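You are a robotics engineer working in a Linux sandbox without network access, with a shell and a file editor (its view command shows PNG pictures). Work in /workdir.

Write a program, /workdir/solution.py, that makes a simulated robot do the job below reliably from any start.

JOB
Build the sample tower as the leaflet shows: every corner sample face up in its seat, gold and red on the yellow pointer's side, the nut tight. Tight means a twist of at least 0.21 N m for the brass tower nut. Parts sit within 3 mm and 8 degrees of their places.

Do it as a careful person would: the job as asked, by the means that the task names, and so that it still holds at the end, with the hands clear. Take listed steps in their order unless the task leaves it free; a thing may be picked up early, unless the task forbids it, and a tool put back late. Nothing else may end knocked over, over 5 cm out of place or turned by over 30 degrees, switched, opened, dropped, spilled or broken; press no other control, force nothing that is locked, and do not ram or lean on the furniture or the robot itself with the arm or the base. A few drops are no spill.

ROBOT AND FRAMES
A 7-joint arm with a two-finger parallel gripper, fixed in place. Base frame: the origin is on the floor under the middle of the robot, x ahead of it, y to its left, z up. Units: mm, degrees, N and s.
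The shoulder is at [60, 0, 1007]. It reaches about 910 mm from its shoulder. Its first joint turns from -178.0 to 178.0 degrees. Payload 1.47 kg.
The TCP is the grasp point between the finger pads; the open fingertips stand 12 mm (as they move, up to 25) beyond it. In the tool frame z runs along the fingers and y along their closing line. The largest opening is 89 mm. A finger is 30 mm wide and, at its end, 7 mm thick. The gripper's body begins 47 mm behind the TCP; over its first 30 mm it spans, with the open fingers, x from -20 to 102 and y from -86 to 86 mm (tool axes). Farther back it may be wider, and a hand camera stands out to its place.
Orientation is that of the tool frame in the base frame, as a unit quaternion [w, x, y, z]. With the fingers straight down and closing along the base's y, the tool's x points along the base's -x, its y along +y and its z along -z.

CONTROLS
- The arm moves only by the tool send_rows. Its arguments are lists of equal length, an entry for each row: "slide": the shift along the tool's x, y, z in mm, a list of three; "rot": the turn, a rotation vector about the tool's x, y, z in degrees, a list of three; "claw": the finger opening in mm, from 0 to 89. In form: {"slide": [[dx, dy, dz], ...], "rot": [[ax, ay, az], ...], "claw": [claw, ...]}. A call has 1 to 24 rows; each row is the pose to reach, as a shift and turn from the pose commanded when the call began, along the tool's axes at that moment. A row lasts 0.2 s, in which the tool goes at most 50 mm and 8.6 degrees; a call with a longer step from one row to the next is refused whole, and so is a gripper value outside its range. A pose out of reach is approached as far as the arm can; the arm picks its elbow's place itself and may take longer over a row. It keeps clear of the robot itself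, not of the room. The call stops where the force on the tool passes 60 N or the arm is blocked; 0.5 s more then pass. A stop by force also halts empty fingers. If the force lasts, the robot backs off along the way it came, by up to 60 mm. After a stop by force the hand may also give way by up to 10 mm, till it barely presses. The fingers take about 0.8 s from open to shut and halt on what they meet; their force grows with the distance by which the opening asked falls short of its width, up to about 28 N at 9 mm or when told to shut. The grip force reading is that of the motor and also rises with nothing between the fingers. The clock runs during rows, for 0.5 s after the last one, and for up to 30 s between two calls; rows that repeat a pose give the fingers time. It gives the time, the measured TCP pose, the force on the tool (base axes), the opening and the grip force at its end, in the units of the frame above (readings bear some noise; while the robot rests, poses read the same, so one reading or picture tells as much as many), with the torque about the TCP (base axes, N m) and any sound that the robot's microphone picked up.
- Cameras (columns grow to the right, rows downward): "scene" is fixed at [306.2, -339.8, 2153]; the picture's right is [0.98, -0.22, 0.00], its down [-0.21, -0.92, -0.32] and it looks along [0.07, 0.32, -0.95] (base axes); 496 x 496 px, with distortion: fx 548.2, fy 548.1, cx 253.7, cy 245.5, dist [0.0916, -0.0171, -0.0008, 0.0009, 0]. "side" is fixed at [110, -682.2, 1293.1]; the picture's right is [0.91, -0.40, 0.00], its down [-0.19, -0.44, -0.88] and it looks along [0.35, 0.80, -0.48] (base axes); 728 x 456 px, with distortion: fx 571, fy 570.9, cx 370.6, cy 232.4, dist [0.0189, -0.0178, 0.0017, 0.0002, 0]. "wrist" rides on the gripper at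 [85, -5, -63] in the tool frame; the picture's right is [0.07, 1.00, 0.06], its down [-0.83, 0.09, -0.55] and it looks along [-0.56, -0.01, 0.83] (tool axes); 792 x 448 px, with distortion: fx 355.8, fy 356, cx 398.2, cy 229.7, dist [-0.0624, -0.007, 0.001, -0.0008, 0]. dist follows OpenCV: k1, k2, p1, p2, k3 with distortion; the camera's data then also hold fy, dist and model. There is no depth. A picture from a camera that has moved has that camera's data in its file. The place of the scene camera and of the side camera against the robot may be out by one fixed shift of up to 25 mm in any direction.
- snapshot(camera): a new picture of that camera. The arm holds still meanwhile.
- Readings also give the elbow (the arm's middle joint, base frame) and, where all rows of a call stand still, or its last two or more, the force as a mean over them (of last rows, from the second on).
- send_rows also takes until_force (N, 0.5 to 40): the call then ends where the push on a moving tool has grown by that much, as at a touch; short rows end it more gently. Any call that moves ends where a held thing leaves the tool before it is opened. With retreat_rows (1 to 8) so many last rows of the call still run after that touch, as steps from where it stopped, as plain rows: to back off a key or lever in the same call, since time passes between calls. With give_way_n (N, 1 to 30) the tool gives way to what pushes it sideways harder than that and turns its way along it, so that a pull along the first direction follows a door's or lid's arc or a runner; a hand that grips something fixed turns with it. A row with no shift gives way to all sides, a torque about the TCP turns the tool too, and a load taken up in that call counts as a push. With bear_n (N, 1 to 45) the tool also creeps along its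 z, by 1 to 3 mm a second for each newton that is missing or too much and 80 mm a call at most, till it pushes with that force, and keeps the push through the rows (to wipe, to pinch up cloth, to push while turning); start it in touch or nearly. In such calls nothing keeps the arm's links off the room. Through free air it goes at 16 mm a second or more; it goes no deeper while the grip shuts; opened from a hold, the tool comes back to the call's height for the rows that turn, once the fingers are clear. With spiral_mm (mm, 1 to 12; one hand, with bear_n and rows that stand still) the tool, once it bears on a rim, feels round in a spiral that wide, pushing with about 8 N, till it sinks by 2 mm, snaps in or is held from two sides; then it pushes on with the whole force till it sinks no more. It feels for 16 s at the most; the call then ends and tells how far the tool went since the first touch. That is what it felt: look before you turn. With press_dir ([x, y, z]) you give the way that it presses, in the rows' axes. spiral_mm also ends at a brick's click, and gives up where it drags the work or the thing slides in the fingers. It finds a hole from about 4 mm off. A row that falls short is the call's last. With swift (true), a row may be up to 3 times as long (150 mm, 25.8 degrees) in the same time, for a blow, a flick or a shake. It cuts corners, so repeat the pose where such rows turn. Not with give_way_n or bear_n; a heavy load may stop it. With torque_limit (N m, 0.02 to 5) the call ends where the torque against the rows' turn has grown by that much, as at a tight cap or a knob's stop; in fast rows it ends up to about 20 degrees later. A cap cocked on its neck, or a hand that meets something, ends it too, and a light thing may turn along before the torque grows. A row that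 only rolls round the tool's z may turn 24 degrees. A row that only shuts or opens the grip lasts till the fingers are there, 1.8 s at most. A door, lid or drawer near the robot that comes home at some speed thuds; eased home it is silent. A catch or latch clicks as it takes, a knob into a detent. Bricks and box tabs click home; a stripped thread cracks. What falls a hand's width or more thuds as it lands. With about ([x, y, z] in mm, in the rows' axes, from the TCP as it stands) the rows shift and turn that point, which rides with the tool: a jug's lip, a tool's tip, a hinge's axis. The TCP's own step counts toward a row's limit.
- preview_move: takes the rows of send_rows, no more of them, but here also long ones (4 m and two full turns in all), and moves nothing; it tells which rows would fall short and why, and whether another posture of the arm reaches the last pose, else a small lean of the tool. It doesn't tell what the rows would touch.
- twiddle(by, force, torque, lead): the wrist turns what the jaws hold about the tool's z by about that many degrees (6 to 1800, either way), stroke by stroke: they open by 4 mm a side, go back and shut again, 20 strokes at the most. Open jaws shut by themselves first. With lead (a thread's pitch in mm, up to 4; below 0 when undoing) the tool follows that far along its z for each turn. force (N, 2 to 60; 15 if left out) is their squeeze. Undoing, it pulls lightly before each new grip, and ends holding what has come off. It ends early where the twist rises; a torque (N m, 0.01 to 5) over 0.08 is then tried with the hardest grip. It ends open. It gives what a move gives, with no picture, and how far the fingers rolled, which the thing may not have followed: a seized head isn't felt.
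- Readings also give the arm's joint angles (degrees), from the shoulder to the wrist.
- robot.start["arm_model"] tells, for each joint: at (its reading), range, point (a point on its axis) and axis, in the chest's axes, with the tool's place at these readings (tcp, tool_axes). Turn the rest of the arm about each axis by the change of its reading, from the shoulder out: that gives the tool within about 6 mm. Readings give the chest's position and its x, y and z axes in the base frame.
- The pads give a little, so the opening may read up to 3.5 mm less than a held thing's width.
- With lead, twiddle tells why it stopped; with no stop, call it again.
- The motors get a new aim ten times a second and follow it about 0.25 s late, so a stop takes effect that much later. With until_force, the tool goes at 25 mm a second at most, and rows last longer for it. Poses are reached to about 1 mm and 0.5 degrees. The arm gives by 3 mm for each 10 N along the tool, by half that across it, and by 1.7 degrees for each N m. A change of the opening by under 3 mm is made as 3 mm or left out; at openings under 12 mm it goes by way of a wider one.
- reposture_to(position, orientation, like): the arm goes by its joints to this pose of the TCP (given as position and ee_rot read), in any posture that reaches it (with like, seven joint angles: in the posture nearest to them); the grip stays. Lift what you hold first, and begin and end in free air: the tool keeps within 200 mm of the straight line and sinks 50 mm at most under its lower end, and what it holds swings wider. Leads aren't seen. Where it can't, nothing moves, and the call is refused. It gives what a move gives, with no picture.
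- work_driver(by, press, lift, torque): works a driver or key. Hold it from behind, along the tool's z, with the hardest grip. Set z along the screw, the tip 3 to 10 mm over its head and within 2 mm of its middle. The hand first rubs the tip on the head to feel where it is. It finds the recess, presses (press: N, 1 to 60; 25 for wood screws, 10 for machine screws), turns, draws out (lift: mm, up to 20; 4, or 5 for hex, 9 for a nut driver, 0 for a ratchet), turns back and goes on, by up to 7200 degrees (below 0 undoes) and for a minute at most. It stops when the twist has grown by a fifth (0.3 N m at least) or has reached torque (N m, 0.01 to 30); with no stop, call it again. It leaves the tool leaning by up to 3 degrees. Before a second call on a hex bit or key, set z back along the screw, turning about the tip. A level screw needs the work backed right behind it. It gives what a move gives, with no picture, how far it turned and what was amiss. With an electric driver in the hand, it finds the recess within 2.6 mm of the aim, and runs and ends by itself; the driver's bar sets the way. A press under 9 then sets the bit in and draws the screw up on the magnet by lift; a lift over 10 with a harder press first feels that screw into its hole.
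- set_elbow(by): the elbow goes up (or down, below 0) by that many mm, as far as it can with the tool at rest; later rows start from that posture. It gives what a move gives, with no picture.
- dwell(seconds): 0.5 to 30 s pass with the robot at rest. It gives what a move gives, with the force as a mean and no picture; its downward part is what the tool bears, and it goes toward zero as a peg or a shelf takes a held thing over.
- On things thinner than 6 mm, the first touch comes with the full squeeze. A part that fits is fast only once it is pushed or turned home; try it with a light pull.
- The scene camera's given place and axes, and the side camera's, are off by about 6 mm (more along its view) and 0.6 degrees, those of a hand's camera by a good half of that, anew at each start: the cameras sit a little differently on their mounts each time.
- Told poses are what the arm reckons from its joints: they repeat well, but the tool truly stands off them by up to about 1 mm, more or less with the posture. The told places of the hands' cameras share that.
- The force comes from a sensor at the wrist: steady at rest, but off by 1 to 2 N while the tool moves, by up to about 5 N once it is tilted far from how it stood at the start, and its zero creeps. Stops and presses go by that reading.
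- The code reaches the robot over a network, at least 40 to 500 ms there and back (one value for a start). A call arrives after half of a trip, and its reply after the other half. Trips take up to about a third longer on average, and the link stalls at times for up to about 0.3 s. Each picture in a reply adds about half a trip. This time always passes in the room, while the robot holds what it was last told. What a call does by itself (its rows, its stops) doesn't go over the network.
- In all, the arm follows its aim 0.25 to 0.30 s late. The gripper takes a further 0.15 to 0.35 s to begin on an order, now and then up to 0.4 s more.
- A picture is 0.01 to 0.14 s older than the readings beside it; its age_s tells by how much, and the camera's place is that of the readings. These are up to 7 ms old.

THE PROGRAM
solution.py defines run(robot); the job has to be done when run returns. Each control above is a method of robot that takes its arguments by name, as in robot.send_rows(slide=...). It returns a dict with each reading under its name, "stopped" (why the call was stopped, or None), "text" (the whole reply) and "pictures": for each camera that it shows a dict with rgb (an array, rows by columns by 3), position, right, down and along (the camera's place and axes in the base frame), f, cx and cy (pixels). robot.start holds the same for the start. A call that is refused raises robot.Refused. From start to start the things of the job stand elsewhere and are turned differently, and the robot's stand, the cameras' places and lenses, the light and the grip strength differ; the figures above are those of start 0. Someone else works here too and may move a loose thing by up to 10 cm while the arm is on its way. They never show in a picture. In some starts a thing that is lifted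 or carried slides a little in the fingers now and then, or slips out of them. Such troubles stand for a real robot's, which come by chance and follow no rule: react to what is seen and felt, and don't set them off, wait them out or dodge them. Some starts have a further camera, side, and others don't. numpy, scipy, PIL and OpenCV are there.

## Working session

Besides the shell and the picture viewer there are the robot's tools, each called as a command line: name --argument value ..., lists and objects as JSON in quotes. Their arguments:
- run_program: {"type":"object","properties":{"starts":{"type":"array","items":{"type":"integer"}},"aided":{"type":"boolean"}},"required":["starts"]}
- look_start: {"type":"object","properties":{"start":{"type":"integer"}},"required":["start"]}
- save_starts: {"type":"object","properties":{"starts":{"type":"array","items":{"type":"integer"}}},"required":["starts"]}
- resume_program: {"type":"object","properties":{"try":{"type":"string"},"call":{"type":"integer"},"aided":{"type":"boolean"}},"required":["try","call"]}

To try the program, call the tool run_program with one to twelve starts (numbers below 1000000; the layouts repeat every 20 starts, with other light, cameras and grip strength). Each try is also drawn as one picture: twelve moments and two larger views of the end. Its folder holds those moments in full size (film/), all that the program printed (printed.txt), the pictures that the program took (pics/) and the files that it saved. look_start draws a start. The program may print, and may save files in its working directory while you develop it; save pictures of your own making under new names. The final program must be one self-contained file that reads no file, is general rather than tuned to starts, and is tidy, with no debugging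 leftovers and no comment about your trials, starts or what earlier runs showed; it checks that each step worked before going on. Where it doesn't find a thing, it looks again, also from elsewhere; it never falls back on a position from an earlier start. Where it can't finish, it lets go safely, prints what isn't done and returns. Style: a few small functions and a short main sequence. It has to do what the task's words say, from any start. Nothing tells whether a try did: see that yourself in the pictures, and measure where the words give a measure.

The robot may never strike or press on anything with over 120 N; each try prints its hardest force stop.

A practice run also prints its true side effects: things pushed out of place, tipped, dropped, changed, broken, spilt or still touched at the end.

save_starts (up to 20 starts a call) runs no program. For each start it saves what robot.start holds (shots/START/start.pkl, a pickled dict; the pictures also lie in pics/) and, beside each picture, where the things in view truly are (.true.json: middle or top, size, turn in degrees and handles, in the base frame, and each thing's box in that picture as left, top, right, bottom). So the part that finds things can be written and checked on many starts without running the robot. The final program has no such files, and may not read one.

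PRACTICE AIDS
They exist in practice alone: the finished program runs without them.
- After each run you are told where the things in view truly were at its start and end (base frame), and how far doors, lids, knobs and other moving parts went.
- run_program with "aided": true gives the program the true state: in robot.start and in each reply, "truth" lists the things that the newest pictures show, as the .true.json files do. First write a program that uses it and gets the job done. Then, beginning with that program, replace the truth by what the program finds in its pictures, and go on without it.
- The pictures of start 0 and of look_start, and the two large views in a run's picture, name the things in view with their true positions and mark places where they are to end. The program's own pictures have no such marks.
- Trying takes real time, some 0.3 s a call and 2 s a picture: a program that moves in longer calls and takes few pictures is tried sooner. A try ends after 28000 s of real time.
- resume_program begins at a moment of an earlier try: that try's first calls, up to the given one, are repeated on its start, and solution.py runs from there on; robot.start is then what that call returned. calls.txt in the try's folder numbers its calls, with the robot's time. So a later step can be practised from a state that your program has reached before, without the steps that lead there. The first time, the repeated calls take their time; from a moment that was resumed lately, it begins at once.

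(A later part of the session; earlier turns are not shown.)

run_program --starts '[302,306,307,309,310,311,313,319,303,304,315,317]'

```text
start 302: the program ran to its end; ended at 1337 s after 604 calls; force stops 0; side effects: none; picture: runs/036_start302/film.png
truly, at the start (base frame, mm): tower foot middle [545.0, 250.0, 847.0], turned -178.0 degrees; black sleeve middle [477.0, 682.0, 769.0], turned 6.0 degrees; large tier middle [655.0, 591.0, 769.0], turned 86.0 degrees; large gold corner sample middle [618.0, 32.0, 765.0], turned -47.0 degrees; large red corner sample middle [540.0, 49.0, 765.0], turned -29.0 degrees; large blue corner sample middle [445.0, 4.0, 765.0], turned 123.0 degrees; large white corner sample middle [686.0, 23.0, 765.0], turned -97.0 degrees; black sleeve middle [577.0, 486.0, 769.0], turned -50.0 degrees; medium tier middle [476.0, 428.0, 769.0], turned 89.0 degrees; medium gold corner sample middle [617.0, -66.0, 765.0], turned -77.0 degrees; medium red corner sample middle [456.0, -95.0, 765.0], turned 146.0 degrees; medium blue corner sample middle [676.0, -113.0, 765.0], turned 159.0 degrees; medium white corner sample middle [525.0, -109.0, 765.0], turned 121.0 degrees; black sleeve middle [474.0, 524.0, 769.0], turned 28.0 degrees; small tier middle [683.0, 428.0, 769.0], turned -176.0 degrees; small gold corner sample middle [463.0, -212.0, 764.0], turned 149.0 degrees
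truly, at the end (base frame, mm): tower foot middle [542.0, 248.0, 847.0], turned -178.0 degrees; black sleeve middle [542.0, 234.0, 873.0], turned -17.0 degrees; large tier middle [542.0, 234.0, 801.0], turned 91.0 degrees; large gold corner sample middle [588.0, 280.0, 804.0], turned -179.0 degrees; large red corner sample middle [496.0, 279.0, 804.0], turned -89.0 degrees; large blue corner sample middle [498.0, 187.0, 804.0], turned 1.0 degrees; large white corner sample middle [589.0, 188.0, 804.0], turned 91.0 degrees; black sleeve middle [543.0, 234.0, 825.0], turned -65.0 degrees; medium tier middle [542.0, 234.0, 849.0], turned 4.0 degrees; medium gold corner sample middle [577.0, 273.0, 852.0], turned -177.0 degrees; medium red corner sample middle [503.0, 268.0, 852.0], turned -86.0 degrees; medium blue corner sample middle [508.0, 194.0, 852.0], turned 4.0 degrees; medium white corner sample middle [582.0, 199.0, 852.0], turned 94.0 degrees; black sleeve middle [543.0, 234.0, 777.0], turned 26.0 degrees; small tier middle [542.0, 234.0, 897.0], turned 95.0 degrees; small gold corner sample middle [463.0, -212.0, 764.0], turned 149.0 degrees
! regrasp large tier 0.00 0.00 [605.9 594.  756.6] [ 0.  0. 38.] @77
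! 200.40 large tier : the arm did not get where it should (stopped in row 8: the arm was blo [656. 580. 836.] 39.50 @78
! regrasp large tier 0.00 0.00 [605.9 594.  756.6] [ 0.  0. 38.] @93
! 626.90 medium tier : the arm did not get where it should (stopped in row 1: the held thing  [470. 427. 840.] 0.00 @270
! 781.30 medium blue sample : the medium blue sample is no longer where it was [ 685. -100.  818.] 71.80 @342
! 1047.70 small tier : the arm did not get where it should (stopped in row 1: the held thing  [676. 428. 839.] 0.00 @466
! regrasp small white sample 14.99 0.00 [ 557.9 -102.   756.6] [ 0.  0. 38.] @511
! not there small gold sample [ 373.  -390.9  765.1] @599
Stopped: the arm did not get where it should (None)
Not done: small gold sample, header, nut, tightening the nut
wall 1037 cpu 79

start 306: the program ran to its end; ended at 1242 s after 563 calls; force stops 0; side effects: none; picture: runs/036_start306/film.png
truly, at the start (base frame, mm): tower foot middle [629.0, 26.0, 829.0], turned 76.0 degrees; black sleeve middle [496.0, 499.0, 753.0], turned -136.0 degrees; large tier middle [688.0, 388.0, 753.0], turned 84.0 degrees; large gold corner sample middle [591.0, -117.0, 750.0], turned 10.0 degrees; large red corner sample middle [633.0, -189.0, 750.0], turned 58.0 degrees; large blue corner sample middle [496.0, -130.0, 750.0], turned 126.0 degrees; large white corner sample middle [445.0, -75.0, 750.0], turned -56.0 degrees; black sleeve middle [481.0, 467.0, 753.0], turned 135.0 degrees; medium tier middle [500.0, 260.0, 753.0], turned 85.0 degrees; medium gold corner sample middle [549.0, -259.0, 750.0], turned -66.0 degrees; medium red corner sample middle [621.0, -294.0, 750.0], turned -78.0 degrees; medium blue corner sample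 middle [373.0, -171.0, 750.0], turned 73.0 degrees; medium white corner sample middle [478.0, -222.0, 750.0], turned -101.0 degrees; black sleeve middle [559.0, 355.0, 753.0], turned 5.0 degrees; small tier middle [698.0, 226.0, 753.0], turned 85.0 degrees; small gold corner sample middle [579.0, -362.0, 749.0], turned -135.0 degrees
truly, at the end (base frame, mm): tower foot middle [630.0, 27.0, 829.0], turned 75.0 degrees; black sleeve middle [617.0, 31.0, 854.0], turned -180.0 degrees; large tier middle [616.0, 30.0, 785.0], turned 75.0 degrees; large gold corner sample middle [648.0, -24.0, 788.0], turned 76.0 degrees; large red corner sample middle [670.0, 62.0, 788.0], turned 165.0 degrees; large blue corner sample middle [584.0, 85.0, 788.0], turned -104.0 degrees; large white corner sample middle [562.0, -2.0, 788.0], turned -15.0 degrees; black sleeve middle [616.0, 31.0, 808.0], turned 106.0 degrees; medium tier middle [616.0, 30.0, 831.0], turned 75.0 degrees; medium gold corner sample middle [641.0, -14.0, 834.0], turned 75.0 degrees; medium red corner sample middle [660.0, 55.0, 834.0], turned 165.0 degrees; medium blue corner sample middle [591.0, 74.0, 834.0], turned -106.0 degrees; medium white corner sample middle [572.0, 6.0, 834.0], turned -15.0 degrees; black sleeve middle [617.0, 31.0, 762.0], turned -27.0 degrees; small tier middle [616.0, 31.0, 877.0], turned -15.0 degrees; small gold corner sample middle [637.0, -3.0, 879.0], turned 75.0 degrees
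The tower is built and the nut is tight.
wall 1183 cpu 76

start 307: the program ran to its end; ended at 1454 s after 594 calls; force stops 0; side effects: none; picture: runs/036_start307/film.png
truly, at the start (base frame, mm): tower foot middle [385.0, 195.0, 835.0], turned -91.0 degrees; black sleeve middle [184.0, 596.0, 753.0], turned -171.0 degrees; large tier middle [403.0, 551.0, 762.0], turned 104.0 degrees; large gold corner sample middle [509.0, 52.0, 760.0], turned 133.0 degrees; large red corner sample middle [439.0, 39.0, 760.0], turned 142.0 degrees; large blue corner sample middle [314.0, 28.0, 760.0], turned 155.0 degrees; large white corner sample middle [377.0, 13.0, 760.0], turned 111.0 degrees; black sleeve middle [213.0, 512.0, 762.0], turned -157.0 degrees; medium tier middle [280.0, 344.0, 762.0], turned 108.0 degrees; medium gold corner sample middle [399.0, -85.0, 759.0], turned 128.0 degrees; medium red corner sample middle [355.0, -86.0, 759.0], turned -51.0 degrees; medium blue corner sample middle [477.0, -53.0, 759.0], turned -38.0 degrees; medium white corner sample middle [555.0, -42.0, 759.0], turned -46.0 degrees; black sleeve middle [211.0, 453.0, 762.0], turned 95.0 degrees; small tier middle [477.0, 401.0, 762.0], turned 107.0 degrees; small gold corner sample middle [294.0, -226.0, 752.0], turned 24.0 degrees
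truly, at the end (base frame, mm): tower foot middle [385.0, 193.0, 835.0], turned -91.0 degrees; black sleeve middle [398.0, 194.0, 859.0], turned 139.0 degrees; large tier middle [399.0, 193.0, 792.0], turned 180.0 degrees; large gold corner sample middle [356.0, 235.0, 795.0], turned -90.0 degrees; large red corner sample middle [356.0, 150.0, 795.0], turned -1.0 degrees; large blue corner sample middle [441.0, 150.0, 795.0], turned 91.0 degrees; large white corner sample middle [442.0, 235.0, 795.0], turned -180.0 degrees; black sleeve middle [398.0, 193.0, 815.0], turned 157.0 degrees; medium tier middle [399.0, 193.0, 837.0], turned 89.0 degrees; medium gold corner sample middle [365.0, 228.0, 839.0], turned -91.0 degrees; medium red corner sample middle [364.0, 159.0, 839.0], turned -1.0 degrees; medium blue corner sample middle [432.0, 158.0, 839.0], turned 90.0 degrees; medium white corner sample middle [433.0, 228.0, 839.0], turned 179.0 degrees; black sleeve middle [398.0, 194.0, 770.0], turned 65.0 degrees; small tier middle [399.0, 193.0, 881.0], turned 89.0 degrees; small gold corner sample middle [372.0, 220.0, 883.0], turned -90.0 degrees
! not in place @504
The tower is built and the nut is tight.
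wall 1330 cpu 111

start 309: the program ran to its end; ended at 1423 s after 618 calls; force stops 0; side effects: none; picture: runs/036_start309/film.png
truly, at the start (base frame, mm): tower foot middle [484.0, 231.0, 841.0], turned 8.0 degrees; black sleeve middle [199.0, 609.0, 767.0], turned 70.0 degrees; large tier middle [394.0, 589.0, 767.0], turned 102.0 degrees; large gold corner sample middle [512.0, 66.0, 763.0], turned -50.0 degrees; large red corner sample middle [581.0, 110.0, 763.0], turned -157.0 degrees; large blue corner sample middle [432.0, 52.0, 763.0], turned -40.0 degrees; large white corner sample middle [343.0, 12.0, 763.0], turned 134.0 degrees; black sleeve middle [184.0, 560.0, 767.0], turned 163.0 degrees; medium tier middle [220.0, 385.0, 767.0], turned -70.0 degrees; medium gold corner sample middle [364.0, -99.0, 763.0], turned 74.0 degrees; medium red corner sample middle [439.0, -105.0, 763.0], turned 110.0 degrees; medium blue corner sample middle [542.0, -90.0, 763.0], turned -54.0 degrees; medium white corner sample middle [608.0, -26.0, 763.0], turned -32.0 degrees; black sleeve middle [210.0, 486.0, 767.0], turned -123.0 degrees; small tier middle [459.0, 431.0, 767.0], turned 105.0 degrees; small gold corner sample middle [544.0, -164.0, 762.0], turned 32.0 degrees
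truly, at the end (base frame, mm): tower foot middle [484.0, 231.0, 841.0], turned 8.0 degrees; black sleeve middle [481.0, 245.0, 774.0], turned 18.0 degrees; large tier middle [482.0, 245.0, 797.0], turned 97.0 degrees; large gold corner sample middle [443.0, 197.0, 800.0], turned 8.0 degrees; large red corner sample middle [530.0, 207.0, 800.0], turned 97.0 degrees; large blue corner sample middle [520.0, 295.0, 800.0], turned -173.0 degrees; large white corner sample middle [433.0, 284.0, 800.0], turned -83.0 degrees; black sleeve middle [482.0, 245.0, 820.0], turned 111.0 degrees; medium tier middle [482.0, 245.0, 843.0], turned -82.0 degrees; medium gold corner sample middle [452.0, 206.0, 845.0], turned 6.0 degrees; medium red corner sample middle [521.0, 215.0, 845.0], turned 98.0 degrees; medium blue corner sample middle [512.0, 285.0, 845.0], turned -173.0 degrees; medium white corner sample middle [442.0, 276.0, 845.0], turned -83.0 degrees; black sleeve middle [482.0, 245.0, 866.0], turned 174.0 degrees; small tier middle [482.0, 245.0, 889.0], turned 97.0 degrees; small gold corner sample middle [458.0, 215.0, 891.0], turned 7.0 degrees
! 856.50 small white sample : the small white sample is no longer where it was [ 468. -177.  824.] 56.00 @403
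! not there small white sample [ 480.9 -173.4  763.3] @416
! 961.20 small blue sample : the small blue sample does not go into its seat [520. 274. 920.] 42.00 @464
The tower is built and the nut is tight.
wall 1315 cpu 79

start 310: the program ran to its end; ended at 1213 s after 563 calls; force stops 0; side effects: none; picture: runs/036_start310/film.png
truly, at the start (base frame, mm): tower foot middle [519.0, 73.0, 843.0], turned -114.0 degrees; black sleeve middle [448.0, 493.0, 766.0], turned -131.0 degrees; large tier middle [665.0, 379.0, 766.0], turned 85.0 degrees; large gold corner sample middle [437.0, -100.0, 763.0], turned -46.0 degrees; large red corner sample middle [350.0, -68.0, 763.0], turned 60.0 degrees; large blue corner sample middle [507.0, -114.0, 763.0], turned -39.0 degrees; large white corner sample middle [587.0, -112.0, 763.0], turned -35.0 degrees; black sleeve middle [457.0, 431.0, 766.0], turned -19.0 degrees; medium tier middle [436.0, 282.0, 766.0], turned 159.0 degrees; medium gold corner sample middle [566.0, -228.0, 762.0], turned 159.0 degrees; medium red corner sample middle [326.0, -172.0, 762.0], turned 147.0 degrees; medium blue corner sample middle [397.0, -219.0, 762.0], turned 104.0 degrees; medium white corner sample middle [486.0, -213.0, 762.0], turned 100.0 degrees; black sleeve middle [454.0, 380.0, 766.0], turned -100.0 degrees; small tier middle [588.0, 227.0, 766.0], turned 3.0 degrees; small gold corner sample middle [318.0, -319.0, 762.0], turned -2.0 degrees
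truly, at the end (base frame, mm): tower foot middle [462.0, 85.0, 843.0], turned -115.0 degrees; black sleeve middle [476.0, 79.0, 774.0], turned 176.0 degrees; large tier middle [476.0, 78.0, 798.0], turned 154.0 degrees; large gold corner sample middle [456.0, 139.0, 801.0], turned -116.0 degrees; large red corner sample middle [415.0, 57.0, 801.0], turned -26.0 degrees; large blue corner sample middle [496.0, 18.0, 801.0], turned 64.0 degrees; large white corner sample middle [536.0, 99.0, 801.0], turned 154.0 degrees; black sleeve middle [475.0, 78.0, 821.0], turned -60.0 degrees; medium tier middle [476.0, 79.0, 845.0], turned 156.0 degrees; medium gold corner sample middle [458.0, 127.0, 847.0], turned -115.0 degrees; medium red corner sample middle [428.0, 60.0, 847.0], turned -24.0 degrees; medium blue corner sample middle [494.0, 31.0, 847.0], turned 65.0 degrees; medium white corner sample middle [524.0, 97.0, 847.0], turned 156.0 degrees; black sleeve middle [476.0, 78.0, 868.0], turned -138.0 degrees; small tier middle [476.0, 79.0, 892.0], turned -26.0 degrees; small gold corner sample middle [462.0, 116.0, 894.0], turned -115.0 degrees
! tower search [56.8 13.6  0.   0.   0.  -0.1] 0.87 @45
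The tower is built and the nut is tight.
wall 1152 cpu 85

start 311: the program ran to its end; ended at 1258 s after 569 calls; force stops 0; side effects: none; picture: runs/036_start311/film.png
truly, at the start (base frame, mm): tower foot middle [596.0, 203.0, 823.0], turned -103.0 degrees; black sleeve middle [397.0, 604.0, 741.0], turned 160.0 degrees; large tier middle [664.0, 530.0, 751.0], turned 71.0 degrees; large gold corner sample middle [521.0, 46.0, 747.0], turned 137.0 degrees; large red corner sample middle [707.0, 52.0, 747.0], turned 176.0 degrees; large blue corner sample middle [632.0, 26.0, 747.0], turned -16.0 degrees; large white corner sample middle [433.0, 29.0, 747.0], turned 151.0 degrees; black sleeve middle [582.0, 447.0, 751.0], turned 6.0 degrees; medium tier middle [462.0, 439.0, 751.0], turned -21.0 degrees; medium gold corner sample middle [596.0, -98.0, 747.0], turned 10.0 degrees; medium red corner sample middle [682.0, -126.0, 747.0], turned 99.0 degrees; medium blue corner sample middle [494.0, -67.0, 747.0], turned 143.0 degrees; medium white corner sample middle [436.0, -87.0, 747.0], turned 80.0 degrees; black sleeve middle [452.0, 580.0, 751.0], turned 3.0 degrees; small tier middle [643.0, 372.0, 751.0], turned -18.0 degrees; small gold corner sample middle [422.0, -197.0, 746.0], turned -93.0 degrees
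truly, at the end (base frame, mm): tower foot middle [597.0, 203.0, 823.0], turned -103.0 degrees; black sleeve middle [611.0, 200.0, 848.0], turned 117.0 degrees; large tier middle [610.0, 200.0, 781.0], turned 77.0 degrees; large gold corner sample middle [578.0, 251.0, 783.0], turned -103.0 degrees; large red corner sample middle [559.0, 168.0, 783.0], turned -13.0 degrees; large blue corner sample middle [643.0, 149.0, 783.0], turned 77.0 degrees; large white corner sample middle [662.0, 232.0, 783.0], turned 167.0 degrees; black sleeve middle [611.0, 200.0, 803.0], turned -6.0 degrees; medium tier middle [610.0, 200.0, 825.0], turned -13.0 degrees; medium gold corner sample middle [585.0, 242.0, 828.0], turned -103.0 degrees; medium red corner sample middle [569.0, 174.0, 828.0], turned -13.0 degrees; medium blue corner sample middle [636.0, 159.0, 828.0], turned 77.0 degrees; medium white corner sample middle [652.0, 226.0, 828.0], turned 167.0 degrees; black sleeve middle [611.0, 200.0, 758.0], turned -39.0 degrees; small tier middle [610.0, 200.0, 870.0], turned -13.0 degrees; small gold corner sample middle [591.0, 232.0, 872.0], turned -103.0 degrees
The tower is built and the nut is tight.
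wall 1212 cpu 81

start 313: the program ran to its end; ended at 49 s after 21 calls; force stops 0; side effects: none; picture: runs/036_start313/film.png
truly, at the start (base frame, mm): tower foot middle [465.0, 246.0, 828.0], turned -75.0 degrees; black sleeve middle [182.0, 603.0, 752.0], turned 145.0 degrees; large tier middle [455.0, 606.0, 752.0], turned 113.0 degrees; large gold corner sample middle [498.0, 107.0, 749.0], turned -52.0 degrees; large red corner sample middle [651.0, 108.0, 749.0], turned -179.0 degrees; large blue corner sample middle [576.0, 107.0, 749.0], turned -20.0 degrees; large white corner sample middle [405.0, 70.0, 749.0], turned 111.0 degrees; black sleeve middle [200.0, 553.0, 752.0], turned -4.0 degrees; medium tier middle [316.0, 393.0, 752.0], turned -151.0 degrees; medium gold corner sample middle [433.0, -72.0, 749.0], turned -90.0 degrees; medium red corner sample middle [664.0, -6.0, 749.0], turned -73.0 degrees; medium blue corner sample middle [512.0, -12.0, 749.0], turned -36.0 degrees; medium white corner sample middle [593.0, -47.0, 749.0], turned -75.0 degrees; black sleeve middle [231.0, 515.0, 752.0], turned -161.0 degrees; small tier middle [481.0, 428.0, 752.0], turned -90.0 degrees; small gold corner sample middle [381.0, -135.0, 748.0], turned -50.0 degrees
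truly, at the end (base frame, mm): tower foot middle [465.0, 246.0, 828.0], turned -75.0 degrees; black sleeve middle [182.0, 603.0, 752.0], turned 145.0 degrees; large tier middle [455.0, 606.0, 752.0], turned 113.0 degrees; large gold corner sample middle [498.0, 107.0, 749.0], turned -52.0 degrees; large red corner sample middle [651.0, 108.0, 749.0], turned -179.0 degrees; large blue corner sample middle [576.0, 107.0, 749.0], turned -20.0 degrees; large white corner sample middle [405.0, 70.0, 749.0], turned 111.0 degrees; black sleeve middle [200.0, 553.0, 752.0], turned -4.0 degrees; medium tier middle [316.0, 393.0, 752.0], turned -151.0 degrees; medium gold corner sample middle [433.0, -72.0, 749.0], turned -90.0 degrees; medium red corner sample middle [664.0, -6.0, 749.0], turned -73.0 degrees; medium blue corner sample middle [512.0, -12.0, 749.0], turned -36.0 degrees; medium white corner sample middle [593.0, -47.0, 749.0], turned -75.0 degrees; black sleeve middle [231.0, 515.0, 752.0], turned -161.0 degrees; small tier middle [481.0, 428.0, 752.0], turned -90.0 degrees; small gold corner sample middle [381.0, -135.0, 748.0], turned -50.0 degrees
Stopped: the arm did not get where it should (None)
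Not done: sleeve, large tier, large white sample, large blue sample, large red sample, large gold sample, sleeve, medium tier, med
wall 46 cpu 15

start 319: the program ran to its end; ended at 1268 s after 559 calls; force stops 0; side effects: none; picture: runs/036_start319/film.png
truly, at the start (base frame, mm): tower foot middle [549.0, 231.0, 828.0], turned -67.0 degrees; black sleeve middle [293.0, 659.0, 752.0], turned 167.0 degrees; large tier middle [533.0, 606.0, 752.0], turned -177.0 degrees; large gold corner sample middle [439.0, 30.0, 749.0], turned -40.0 degrees; large red corner sample middle [710.0, 72.0, 746.0], turned 17.0 degrees; large blue corner sample middle [579.0, 67.0, 749.0], turned 20.0 degrees; large white corner sample middle [493.0, 31.0, 749.0], turned 153.0 degrees; black sleeve middle [294.0, 478.0, 752.0], turned 25.0 degrees; medium tier middle [436.0, 418.0, 752.0], turned 7.0 degrees; medium gold corner sample middle [447.0, -84.0, 748.0], turned -69.0 degrees; medium red corner sample middle [661.0, -13.0, 748.0], turned 32.0 degrees; medium blue corner sample middle [504.0, -62.0, 748.0], turned 162.0 degrees; medium white corner sample middle [578.0, -70.0, 748.0], turned 148.0 degrees; black sleeve middle [302.0, 429.0, 752.0], turned 11.0 degrees; small tier middle [572.0, 431.0, 752.0], turned 95.0 degrees; small gold corner sample middle [607.0, -135.0, 748.0], turned 117.0 degrees
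truly, at the end (base frame, mm): tower foot middle [549.0, 231.0, 828.0], turned -67.0 degrees; black sleeve middle [561.0, 237.0, 760.0], turned 116.0 degrees; large tier middle [562.0, 236.0, 783.0], turned 113.0 degrees; large gold corner sample middle [504.0, 260.0, 786.0], turned -67.0 degrees; large red corner sample middle [539.0, 178.0, 786.0], turned 23.0 degrees; large blue corner sample middle [620.0, 213.0, 786.0], turned 113.0 degrees; large white corner sample middle [585.0, 294.0, 786.0], turned -157.0 degrees; black sleeve middle [562.0, 237.0, 806.0], turned -12.0 degrees; medium tier middle [562.0, 237.0, 830.0], turned 21.0 degrees; medium gold corner sample middle [516.0, 257.0, 832.0], turned -69.0 degrees; medium red corner sample middle [541.0, 190.0, 832.0], turned 21.0 degrees; medium blue corner sample middle [609.0, 216.0, 832.0], turned 111.0 degrees; medium white corner sample middle [583.0, 283.0, 832.0], turned -159.0 degrees; black sleeve middle [562.0, 237.0, 853.0], turned -29.0 degrees; small tier middle [562.0, 237.0, 876.0], turned 22.0 degrees; small gold corner sample middle [526.0, 252.0, 878.0], turned -69.0 degrees
The tower is built and the nut is tight.
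wall 1180 cpu 85

start 303: the program ran to its end; ended at 1538 s after 728 calls; force stops 0; side effects: none; picture: runs/036_start303/film.png
truly, at the start (base frame, mm): tower foot middle [522.0, 67.0, 838.0], turned 65.0 degrees; black sleeve middle [530.0, 496.0, 765.0], turned 94.0 degrees; large tier middle [707.0, 397.0, 765.0], turned -43.0 degrees; large gold corner sample middle [456.0, -112.0, 762.0], turned -54.0 degrees; large red corner sample middle [640.0, -169.0, 760.0], turned 28.0 degrees; large blue corner sample middle [526.0, -124.0, 762.0], turned -53.0 degrees; large white corner sample middle [348.0, -85.0, 762.0], turned 109.0 degrees; black sleeve middle [468.0, 431.0, 765.0], turned 177.0 degrees; medium tier middle [471.0, 270.0, 765.0], turned 169.0 degrees; medium gold corner sample middle [341.0, -229.0, 762.0], turned -40.0 degrees; medium red corner sample middle [470.0, -267.0, 762.0], turned 129.0 degrees; medium blue corner sample middle [428.0, -236.0, 762.0], turned -55.0 degrees; medium white corner sample middle [552.0, -306.0, 762.0], turned -131.0 degrees; black sleeve middle [434.0, 391.0, 765.0], turned -81.0 degrees; small tier middle [609.0, 252.0, 765.0], turned 78.0 degrees; small gold corner sample middle [260.0, -331.0, 758.0], turned 79.0 degrees
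truly, at the end (base frame, mm): tower foot middle [522.0, 67.0, 838.0], turned 65.0 degrees; black sleeve middle [510.0, 74.0, 773.0], turned 57.0 degrees; large tier middle [510.0, 73.0, 795.0], turned -25.0 degrees; large gold corner sample middle [531.0, 16.0, 798.0], turned 65.0 degrees; large red corner sample middle [568.0, 94.0, 798.0], turned 155.0 degrees; large blue corner sample middle [489.0, 130.0, 798.0], turned -115.0 degrees; large white corner sample middle [452.0, 53.0, 798.0], turned -25.0 degrees; black sleeve middle [510.0, 73.0, 863.0], turned 138.0 degrees; medium tier middle [510.0, 73.0, 840.0], turned 154.0 degrees; medium gold corner sample middle [527.0, 27.0, 843.0], turned 65.0 degrees; medium red corner sample middle [556.0, 89.0, 843.0], turned 154.0 degrees; medium blue corner sample middle [493.0, 120.0, 843.0], turned -116.0 degrees; medium white corner sample middle [463.0, 57.0, 843.0], turned -26.0 degrees; black sleeve middle [510.0, 74.0, 818.0], turned -114.0 degrees; small tier middle [510.0, 74.0, 885.0], turned -25.0 degrees; small gold corner sample middle [523.0, 38.0, 887.0], turned 64.0 degrees
! 944.80 small gold sample : the arm did not get where it should (stopped in row 11: the held thing [ 471. -128.  816.] 9.20 @470
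! weak small gold sample at [ 419.  -204.3  752.1] tilt 0.00 0.68 @488
! overview for small gold sample @488
! not there small gold sample [ 781.1 -540.7  762.1] @509
! overview for small gold sample @531
! not there small gold sample [878.7 280.3 777.7] @550
! not there small gold sample [829.2 123.4 761.2] @566
! not there small gold sample [280.   27.  773.4] @577
Stopped: the header could not be put in its place
Not done: header, nut, tightening the nut
wall 1241 cpu 183

start 304: the program ran to its end; ended at 1720 s after 718 calls; force stops 0; side effects: none; picture: runs/036_start304/film.png
truly, at the start (base frame, mm): tower foot middle [563.0, 198.0, 841.0], turned -75.0 degrees; black sleeve middle [326.0, 650.0, 760.0], turned 177.0 degrees; large tier middle [498.0, 596.0, 768.0], turned -108.0 degrees; large gold corner sample middle [545.0, 19.0, 767.0], turned -57.0 degrees; large red corner sample middle [739.0, 38.0, 766.0], turned 10.0 degrees; large blue corner sample middle [445.0, 1.0, 767.0], turned 133.0 degrees; large white corner sample middle [634.0, 14.0, 767.0], turned -51.0 degrees; black sleeve middle [350.0, 532.0, 768.0], turned -65.0 degrees; medium tier middle [387.0, 328.0, 768.0], turned -26.0 degrees; medium gold corner sample middle [688.0, -108.0, 766.0], turned 161.0 degrees; medium red corner sample middle [455.0, -95.0, 766.0], turned -158.0 degrees; medium blue corner sample middle [547.0, -99.0, 766.0], turned -54.0 degrees; medium white corner sample middle [615.0, -71.0, 766.0], turned -7.0 degrees; black sleeve middle [500.0, 413.0, 768.0], turned 122.0 degrees; small tier middle [590.0, 395.0, 768.0], turned -160.0 degrees; small gold corner sample middle [478.0, -177.0, 766.0], turned -39.0 degrees
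truly, at the end (base frame, mm): tower foot middle [563.0, 197.0, 841.0], turned -74.0 degrees; black sleeve middle [576.0, 200.0, 865.0], turned 45.0 degrees; large tier middle [576.0, 200.0, 798.0], turned -164.0 degrees; large gold corner sample middle [524.0, 229.0, 801.0], turned -75.0 degrees; large red corner sample middle [547.0, 148.0, 801.0], turned 16.0 degrees; large blue corner sample middle [628.0, 171.0, 801.0], turned 107.0 degrees; large white corner sample middle [605.0, 253.0, 801.0], turned -164.0 degrees; black sleeve middle [577.0, 201.0, 821.0], turned -111.0 degrees; medium tier middle [576.0, 200.0, 843.0], turned -74.0 degrees; medium gold corner sample middle [534.0, 224.0, 845.0], turned -74.0 degrees; medium red corner sample middle [553.0, 158.0, 845.0], turned 16.0 degrees; medium blue corner sample middle [618.0, 177.0, 845.0], turned 105.0 degrees; medium white corner sample middle [600.0, 243.0, 845.0], turned -164.0 degrees; black sleeve middle [577.0, 201.0, 776.0], turned 62.0 degrees; small tier middle [576.0, 201.0, 887.0], turned -161.0 degrees; small gold corner sample middle [543.0, 217.0, 889.0], turned -71.0 degrees
! not in place @193
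! regrasp sleeve 90.00 90.00 [355.  401.9 769.3] [ 0.  0. 38.] @387
! regrasp small tier 0.00 0.00 [414.1 353.9 757.3] [ 0.  0. 38.] @430
! not in place @565
! not in place @593
! not in place @621
The tower is built and the nut is tight.
wall 1503 cpu 115

start 315: the program ran to its end; ended at 1345 s after 611 calls; force stops 0; side effects: none; picture: runs/036_start315/film.png
truly, at the start (base frame, mm): tower foot middle [577.0, 267.0, 842.0], turned -92.0 degrees; black sleeve middle [280.0, 639.0, 766.0], turned 142.0 degrees; large tier middle [507.0, 645.0, 766.0], turned -163.0 degrees; large gold corner sample middle [531.0, 76.0, 763.0], turned -30.0 degrees; large red corner sample middle [711.0, 111.0, 762.0], turned -130.0 degrees; large blue corner sample middle [595.0, 97.0, 763.0], turned -15.0 degrees; large white corner sample middle [466.0, 59.0, 763.0], turned -30.0 degrees; black sleeve middle [289.0, 559.0, 766.0], turned 176.0 degrees; medium tier middle [386.0, 430.0, 766.0], turned -70.0 degrees; medium gold corner sample middle [697.0, -26.0, 763.0], turned -75.0 degrees; medium red corner sample middle [563.0, -34.0, 763.0], turned -30.0 degrees; medium blue corner sample middle [620.0, 3.0, 763.0], turned -5.0 degrees; medium white corner sample middle [496.0, -47.0, 763.0], turned -9.0 degrees; black sleeve middle [292.0, 495.0, 766.0], turned -160.0 degrees; small tier middle [581.0, 463.0, 766.0], turned 121.0 degrees; small gold corner sample middle [487.0, -181.0, 762.0], turned 84.0 degrees
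truly, at the end (base frame, mm): tower foot middle [575.0, 269.0, 842.0], turned -92.0 degrees; black sleeve middle [589.0, 269.0, 775.0], turned 66.0 degrees; large tier middle [589.0, 268.0, 798.0], turned 177.0 degrees; large gold corner sample middle [548.0, 315.0, 801.0], turned -93.0 degrees; large red corner sample middle [543.0, 227.0, 801.0], turned -3.0 degrees; large blue corner sample middle [631.0, 222.0, 801.0], turned 87.0 degrees; large white corner sample middle [636.0, 310.0, 801.0], turned 178.0 degrees; black sleeve middle [590.0, 268.0, 821.0], turned 127.0 degrees; medium tier middle [589.0, 268.0, 844.0], turned -95.0 degrees; medium gold corner sample middle [557.0, 306.0, 846.0], turned -94.0 degrees; medium red corner sample middle [551.0, 236.0, 846.0], turned -5.0 degrees; medium blue corner sample middle [622.0, 230.0, 846.0], turned 85.0 degrees; medium white corner sample middle [628.0, 301.0, 846.0], turned 175.0 degrees; black sleeve middle [590.0, 268.0, 867.0], turned 164.0 degrees; small tier middle [589.0, 268.0, 890.0], turned 85.0 degrees; small gold corner sample middle [564.0, 298.0, 892.0], turned -95.0 degrees
! 412.50 large gold sample : the large gold sample is no longer where it was [521.  56. 817.] 82.90 @183
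! not there large gold sample [532.3  75.7 763. ] @198
! regrasp small tier 0.00 0.00 [390.  402.1 754. ] [ 0.  0. 38.] @404
The tower is built and the nut is tight.
wall 1265 cpu 86

start 317: the program ran to its end; ended at 1507 s after 599 calls; force stops 0; side effects: none; picture: runs/036_start317/film.png
truly, at the start (base frame, mm): tower foot middle [578.0, 98.0, 844.0], turned -108.0 degrees; black sleeve middle [481.0, 572.0, 757.0], turned 63.0 degrees; large tier middle [689.0, 466.0, 766.0], turned 1.0 degrees; large gold corner sample middle [517.0, -87.0, 763.0], turned -59.0 degrees; large red corner sample middle [638.0, -111.0, 763.0], turned 119.0 degrees; large blue corner sample middle [432.0, -39.0, 763.0], turned 63.0 degrees; large white corner sample middle [598.0, -97.0, 763.0], turned -63.0 degrees; black sleeve middle [493.0, 464.0, 766.0], turned 35.0 degrees; medium tier middle [509.0, 295.0, 766.0], turned 83.0 degrees; medium gold corner sample middle [481.0, -222.0, 762.0], turned -61.0 degrees; medium red corner sample middle [633.0, -245.0, 762.0], turned -136.0 degrees; medium blue corner sample middle [554.0, -216.0, 762.0], turned -108.0 degrees; medium white corner sample middle [402.0, -178.0, 762.0], turned -35.0 degrees; black sleeve middle [474.0, 396.0, 766.0], turned -132.0 degrees; small tier middle [733.0, 248.0, 766.0], turned -63.0 degrees; small gold corner sample middle [606.0, -322.0, 762.0], turned 122.0 degrees
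truly, at the end (base frame, mm): tower foot middle [578.0, 99.0, 844.0], turned -108.0 degrees; black sleeve middle [592.0, 94.0, 869.0], turned 16.0 degrees; large tier middle [592.0, 94.0, 798.0], turned -19.0 degrees; large gold corner sample middle [564.0, 152.0, 801.0], turned -109.0 degrees; large red corner sample middle [534.0, 66.0, 801.0], turned -18.0 degrees; large blue corner sample middle [620.0, 36.0, 801.0], turned 71.0 degrees; large white corner sample middle [649.0, 122.0, 801.0], turned 161.0 degrees; black sleeve middle [593.0, 94.0, 822.0], turned -3.0 degrees; medium tier middle [592.0, 94.0, 846.0], turned 71.0 degrees; medium gold corner sample middle [570.0, 140.0, 848.0], turned -109.0 degrees; medium red corner sample middle [546.0, 71.0, 848.0], turned -20.0 degrees; medium blue corner sample middle [614.0, 47.0, 848.0], turned 71.0 degrees; medium white corner sample middle [639.0, 116.0, 848.0], turned 160.0 degrees; black sleeve middle [593.0, 94.0, 775.0], turned -151.0 degrees; small tier middle [592.0, 94.0, 893.0], turned -109.0 degrees; small gold corner sample middle [575.0, 130.0, 895.0], turned -108.0 degrees
! 484.80 sleeve : the arm did not get where it should (stopped in row 6: the held thing  [563. 310. 842.] 0.00 @205
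! not there small white sample [1009.2  220.6  763.1] @418
! overview for small white sample @418
The tower is built and the nut is tight.
wall 1300 cpu 94
```

```bash
cd /workdir; echo ---313; cut -c1-200 runs/036_start313/trace.txt; tail -5 runs/036_start313/texts.txt | cut -c1-700; echo ---302; tail -22 runs/036_start302/trace.txt | cut -c1-200; tail -6 runs/036_start302/texts.txt | cut -c1-700
```

```text
---313
Stopped: the arm did not get where it should (None)
Not done: sleeve, large tier, large white sample, large blue sample, large red sample, large gold sample, sleeve, medium tier, medium white sample, medium blue sample, medium red sample, medium gold s
14 reposture_to {} | t: 21.1 position: [658.9, -53.6, 1085.7] ee_rot: [0.013, 0.966, -0.04, 0.257] ft_force: [0.0, 0.2, -0.3] torque: [-0.02, -0.05, -0.03] gripper_width: 88.8 grasp_force: 0.1 joint angles: [-3.9, 2.1, -1.2, 106.5, 0.0, 41.6, -0.4] elbow: [123.0, -5.1, 1297.9] chest position: [0.1, 0.0, 1007.0] chest axes: [[1.0, 0.0, 0.0], [0.0, 1.0, 0.0], [0.0, 0.0, 1.0]]
16 send_rows {'claw': 6} | t: 23.3 position: [485.5, -113.3, 1084.8] ee_rot: [0.03, 0.958, -0.124, 0.255] ft_force: [-0.2, 0.5, -0.8] torque: [-0.07, -0.1, -0.04] gripper_width: 88.8 grasp_force: 0.1 joint angles: [-9.3, -29.6, -4.9, 136.5, -3.5, 43.2, 2.4] elbow: [-39.1, 12.1, 1288.1] joints allow a turn about the tool's z of: [220.0, -220.0] chest position: [0.1, 0.0, 1007.0] chest axes: [[1.0, 0.0, 0.0], [0.0, 1.0, 0.0], [0.0, 0.0, 1.0]]
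18 send_rows {'claw': 7} | t: 25.7 position: [355.0, -296.5, 1085.4] ee_rot: [0.1, 0.893, -0.369, 0.239] ft_force: [-0.3, 0.4, -0.7] torque: [-0.07, -0.08, -0.01] gripper_width: 88.8 grasp_force: 0.0 joint angles: [-28.7, -35.4, -13.5, 139.6, -13.2, 45.4, 9.9] elbow: [-58.1, 51.1, 1276.2] joints allow a turn about the tool's z of: [220.0, -220.0] chest position: [0.1, 0.0, 1007.0] chest axes: [[1.0, 0.0, 0.0], [0.0, 1.0, 0.0], [0.0, 0.0, 1.0]]
20 send_rows {'claw': 22} | t: 46.9 position: [360.2, 361.9, 955.7] ee_rot: [0.001, 0.851, -0.525, 0.002] ft_force: [-0.1, 0.4, -0.6] torque: [-0.06, -0.02, 0.0] gripper_width: 88.8 grasp_force: 0.0 joint angles: [1.6, 1.3, 49.2, 117.9, -1.4, 61.4, 114.8] elbow: [100.1, 41.0, 1298.9] joints allow a turn about the tool's z of: [60.0, -290.0] chest position: [0.1, 0.0, 1007.0] chest axes: [[1.0, 0.0, 0.0], [0.0, 1.0, 0.0], [0.0, 0.0, 1.0]]
21 send_rows {'claw': 2, 'until_force': 10} | t: 49.2 position: [359.8, 361.8, 995.8] ee_rot: [0.001, 0.851, -0.525, 0.003] ft_force: [-0.3, 0.2, -0.6] torque: [-0.03, -0.04, 0.0] gripper_width: 88.8 grasp_force: 0.0 joint angles: [1.5, -1.4, 48.5, 113.2, 0.9, 67.7, 113.0] elbow: [85.8, 40.0, 1300.8] joints allow a turn about the tool's z of: [60.0, -280.0] chest position: [0.1, 0.0, 1007.0] chest axes: [[1.0, 0.0, 0.0], [0.0, 1.0, 0.0], [0.0, 0.0, 1.0]]
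---302
 inspect [ 633.4 -206.8  764.4] 4 / 4 #204 @575
small red sample at [ 632.4 -207.2  755. ] tilt 0.00 0.85 @575
  plan 0.09 43.98 inf @575
  pre [-1.5 -0.5 -0.4  0.   0.   0.1] 0.91 room 30.00 #205 @578
  down None [-0.4 -1.  -0.5  0.1 -0.1 -0. ] [  3.  43. -26.  91.  23.  51.  79.] @579
  route [  0   0   0   0   0   0   0 180 180 180 180 180 180 180] 0.00 5 @581
  inhand [ 0.6 -0.2  0.9 -0.   0.9  0.1] 0.87 44.10 #206 @584
  tier [-0.4 -0.3 -0.1 -0.2 -0.1  0.1] 0.89 #207 @584
  lower False [-0.3  0.   9.1  0.4  0.1  0. ] [-0.3  0.5  0. ] @585
  inhand [ 0.3 -0.2  0.9  0.1  0.8  0. ] 0.86 44.10 #208 @586
  tier [-0.4 -0.3  0.1 -0.2 -0.2  0.2] 0.86 #209 @586
  lower False [ 0.4  0.3 -1.2 -0.1  0.1 -0.1] [-0.6  0.5  0.2] @587
  tower [-0.2 -0.2  0.   0.   0.   0.6] 0.83 0.84 #211 @594
  tier on foot [  0.2   0.2 137.4   0.   -0.2  90. ] colour 0.84 0.84 @594
  CHECK [-0.4 -0.3  0.   0.4 -0.6 -0.9] 0.89 0.50 #212 @594
 inspect [ 373.  -390.9  765.1] 3 / 3 #214 @599
! not there small gold sample [ 373.  -390.9  765.1] @599
! overview for small gold sample @599
Trouble with the small gold sample: the arm did not get where it should (None)
! 1329.30 small gold sample : the arm did not get where it should (None) [ 399.  344. 1044.] 88.90 @600
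Stopped: the arm did not get where it should (None)
Not done: small gold sample, header, nut, tightening the nut
598 send_rows {'claw': 17} | t: 1323.3 position: [306.4, -414.5, 868.8] ee_rot: [0.054, 0.895, -0.426, 0.118] ft_force: [-0.4, 0.0, 0.5] torque: [0.02, -0.03, 0.01] gripper_width: 88.9 grasp_force: 0.0 joint angles: [14.4, 9.2, -73.7, 136.1, 23.3, 28.3, -26.4] elbow: [132.0, -33.9, 1293.8] joints allow a turn about the tool's z of: [230.0, -160.0] chest position: [-0.1, -0.0, 1007.0] chest axes: [[1.0, 0.0, 0.0], [0.0, 1.0, 0.0], [0.0, 0.0, 1.0]] stops so far: 1
600 send_rows {'claw': 24} | t: 1329.3 position: [399.2, 344.2, 1044.0] ee_rot: [-0.09, 0.893, 0.388, 0.211] ft_force: [-1.8, 0.4, 0.5] torque: [-0.06, -0.21, -0.1] gripper_width: 88.9 grasp_force: 0.0 joint angles: [161.7, 32.7, -125.8, 129.6, 41.2, 49.3, -31.2] elbow: [-52.0, 82.0, 1269.9] joints allow a turn about the tool's z of: [0.0, -150.0] chest position: [-0.1, -0.0, 1007.0] chest axes: [[1.0, 0.0, 0.0], [0.0, 1.0, 0.0], [0.0, 0.0, 1.0]] stops so far: 1
601 dwell {'seconds': 1.0} | t: 1331.1 position: [399.4, 344.2, 1043.9] ee_rot: [-0.092, 0.893, 0.388, 0.21] ft_force: [-1.9, 0.0, 0.9] mean force: [-1.94, 0.06, 0.71] torque: [-0.03, -0.22, -0.1] gripper_width: 88.9 grasp_force: 0.1 joint angles: [161.7, 32.6, -125.8, 129.6, 41.2, 49.3, -31.3] elbow: [-52.0, 82.0, 1269.9] chest position: [-0.1, -0.0, 1007.0] chest axes: [[1.0, 0.0, 0.0], [0.0, 1.0, 0.0], [0.0, 0.0, 1.0]] stops so far: 1
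602 send_rows {'claw': 3} | t: 1332.5 position: [399.4, 344.2, 1043.9] ee_rot: [-0.092, 0.893, 0.388, 0.21] ft_force: [-2.0, 0.2, 0.7] mean force: [-1.95, 0.07, 0.72] torque: [-0.05, -0.24, -0.11] gripper_width: 88.9 grasp_force: 0.0 joint angles: [161.7, 32.6, -125.8, 129.6, 41.2, 49.3, -31.3] elbow: [-52.0, 82.0, 1269.9] joints allow a turn about the tool's z of: [0.0, -150.0] chest position: [-0.1, -0.0, 1007.0] chest axes: [[1.0, 0.0, 0.0], [0.0, 1.0, 0.0], [0.0, 0.0, 1.0]] stops so far: 1
603 send_rows {'claw': 4} | t: 1334.4 position: [351.2, 295.4, 1084.7] ee_rot: [-0.099, 0.89, 0.376, 0.237] ft_force: [-2.0, 0.1, 0.7] torque: [-0.04, -0.22, -0.11] gripper_width: 88.9 grasp_force: 0.1 joint angles: [175.4, 46.1, -142.8, 137.6, 41.2, 56.5, -31.6] elbow: [-119.1, 46.0, 1240.1] out of reach, approached as far as the arm can: row 4 (row 4: the arm would meet the robot's body; short by 15.0 mm and 1.0 degrees) joints allow a turn about the tool's z of: [0.0, -140.0] chest position: [-0.1, -0.0, 1007.0] chest axes: [[1.0, 0.0, 0.0], [0.0, 1.0, 0.0], [0.0, 0.0, 1.0]] stops so far: 1
604 send_rows {'claw': 2, 'until_force': 10} | t: 1336.9 position: [351.7, 295.7, 1125.2] ee_rot: [-0.099, 0.891, 0.376, 0.236] ft_force: [-2.0, 0.1, 0.6] torque: [-0.04, -0.23, -0.11] gripper_width: 88.9 grasp_force: 0.0 joint angles: [174.1, 45.3, -145.1, 131.1, 38.2, 62.3, -29.8] elbow: [-114.0, 48.1, 1243.8] joints allow a turn about the tool's z of: [0.0, -140.0] chest position: [-0.1, -0.0, 1007.0] chest axes: [[1.0, 0.0, 0.0], [0.0, 1.0, 0.0], [0.0, 0.0, 1.0]] stops so far: 1
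```

```bash
cd /workdir && tail -75 runs/036_start303/trace.txt | cut -c1-170
```

```text
  route [  0   0   0  15 165 165 165 165 165] 0.00 5 @595
  inhand [ 0.1 -0.   0.6  0.6 -1.1  0.5] 0.77 41.40 #213 @598
  tier [-0.4 -0.3 -0.2 -0.2 -0.3  0.4] 0.83 #214 @598
  lower False [-0.3  0.2  8.7  0.1  0.6  0.4] [0.3 0.4 0.4] @599
  inhand [-0.3  0.2  1.   0.6 -1.8  0.7] 0.82 41.40 #215 @600
  tier [-0.4 -0.2  0.1 -0.  -0.3  0.5] 0.88 #216 @600
  lower False [ 0.2 -0.2  0.4 -0.2 -0.3 -0.2] [ 1.  -0.5  1.3] @601
  tower [-0.3  0.6  0.2  0.   0.   1. ] 0.80 0.80 #218 @608
  tier on foot [  0.1   0.  128.6  -0.2   0.5  89.7] colour 0.45 0.80 @608
  CHECK [-1.1 -0.8 -0.5 -0.   0.1 -0.9] 0.82 0.50 #219 @608
 inspect [540.2 417.2 765.4] 2 / 2 #221 @613
header at [540.4 417.  753.3] tilt 0.00 0.91 @613
  plan 0.43 20.38 inf @613
  pre [0.4 0.6 0.  0.  0.  0.4] 0.18 room 12.96 #222 @616
Trouble with the header: the header is no longer where it was
! 1273.70 header : the header is no longer where it was [541. 418. 824.] 34.00 @616
  tower [-0.1  0.1  0.2  0.   0.   0.2] 0.81 0.80 #224 @625
  CHECK [-0.6 -0.3 -3.7 -0.4  0.6 -0.1] 0.38 0.68 #225 @625
 @625
 inspect [540.4 417.  766.4] 2 / 2 #227 @630
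! not there header [540.4 417.  766.4] @630
 inspect [603.5 400.1 766. ] 2 / 2 #229 @634
header at [603.7 400.2 752.8] tilt 0.00 0.93 @634
  plan 0.37 20.38 inf @634
  pre [-0.1 -0.3 -0.1  0.   0.   0.1] 0.84 room 30.00 #230 @637
  down None [-0.4 -0.1  0.3 -0.  -0.1 -0.1] [ 47.  54. -17.  68.  16.  60.  37.] @638
  route [  0   0   0   0   0   0   0   0   0 173 173 173 173 173 173 173 173] 0.00 5 @640
Trouble with the header: the arm did not get where it should (stopped in row 17: the held thing left the tool; the commanded pose is now the measured one)
! 1319.10 header : the arm did not get where it should (stopped in row 17: the held thing [566. 180. 996.] 0.00 @641
  tower [ 0.1 -0.1 -0.   0.   0.  -0.1] 0.81 0.80 #232 @649
  CHECK [ 0.9 -1.4 -0.7  0.3 -0.1  1.1] 0.44 0.68 #233 @649
 @649
 inspect [566.1 179.8 753.1] 2 / 2 #235 @655
 inspect [539.3 231.2 763.4] 2 / 2 #237 @660
header at [526.9 235.4 763.3] tilt 90.00 0.92 @660
  plan inf None inf @660
Trouble with the header: there is no way to take the header
! 1364.20 header : there is no way to take the header [532. 256. 876.] 88.80 @660
  tower [0.1 0.  0.  0.  0.  0.2] 0.81 0.84 #239 @668
  CHECK [ 1.   0.6 -0.9 -0.4 -0.7  5. ] 0.43 0.68 #240 @668
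 @668
 inspect [539.2 231.  763.3] 2 / 2 #242 @674
header at [527.  235.3 763.5] tilt 90.00 0.89 @674
  plan inf None inf @674
Trouble with the header: there is no way to take the header
! 1400.40 header : there is no way to take the header [534. 256. 877.] 88.80 @674
  tower [-0.1  0.  -0.3  0.   0.  -0.1] 0.78 0.81 #244 @683
  CHECK [ 0.5 -0.8 -1.5 -0.7 -0.4 -1.3] 0.32 0.68 #245 @683
 @683
 inspect [539.3 230.9 763.5] 2 / 2 #247 @688
header at [527.1 235.5 763.6] tilt 90.00 0.91 @688
  plan inf None inf @688
Trouble with the header: there is no way to take the header
! 1433.90 header : there is no way to take the header [533. 256. 877.] 88.80 @688
  tower [-0.   0.2 -0.   0.   0.  -0.2] 0.76 0.82 #249 @697
  CHECK [-0.5 -1.  -3.1 -1.6  0.1 -0.2] 0.38 0.68 #250 @697
 @697
 inspect [539.4 231.1 763.6] 2 / 2 #252 @702
header at [527.1 235.3 763.6] tilt 90.00 0.91 @702
  plan inf None inf @702
Trouble with the header: there is no way to take the header
! 1468.30 header : there is no way to take the header [533. 256. 876.] 88.80 @702
  tower [ 0.  -0.3 -0.   0.   0.   0.2] 0.79 0.82 #254 @712
  CHECK [ 0.5  3.2  0.3 -1.3  0.8 -2.2] 0.37 0.68 #255 @712
 @712
 inspect [539.5 231.  763.6] 2 / 2 #257 @719
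header at [527.1 235.3 763.4] tilt 90.00 0.90 @719
  plan inf None inf @719
Trouble with the header: there is no way to take the header
! 1510.90 header : there is no way to take the header [550. 208. 878.] 88.80 @719
  tower [ 0.  -0.1  0.1  0.   0.   0. ] 0.82 0.75 #259 @727
  CHECK [ 1.6 -2.  -0.1  0.  -0.5  0. ] 0.45 0.68 #260 @727
 @727
Stopped: the header could not be put in its place
Not done: header, nut, tightening the nut
```

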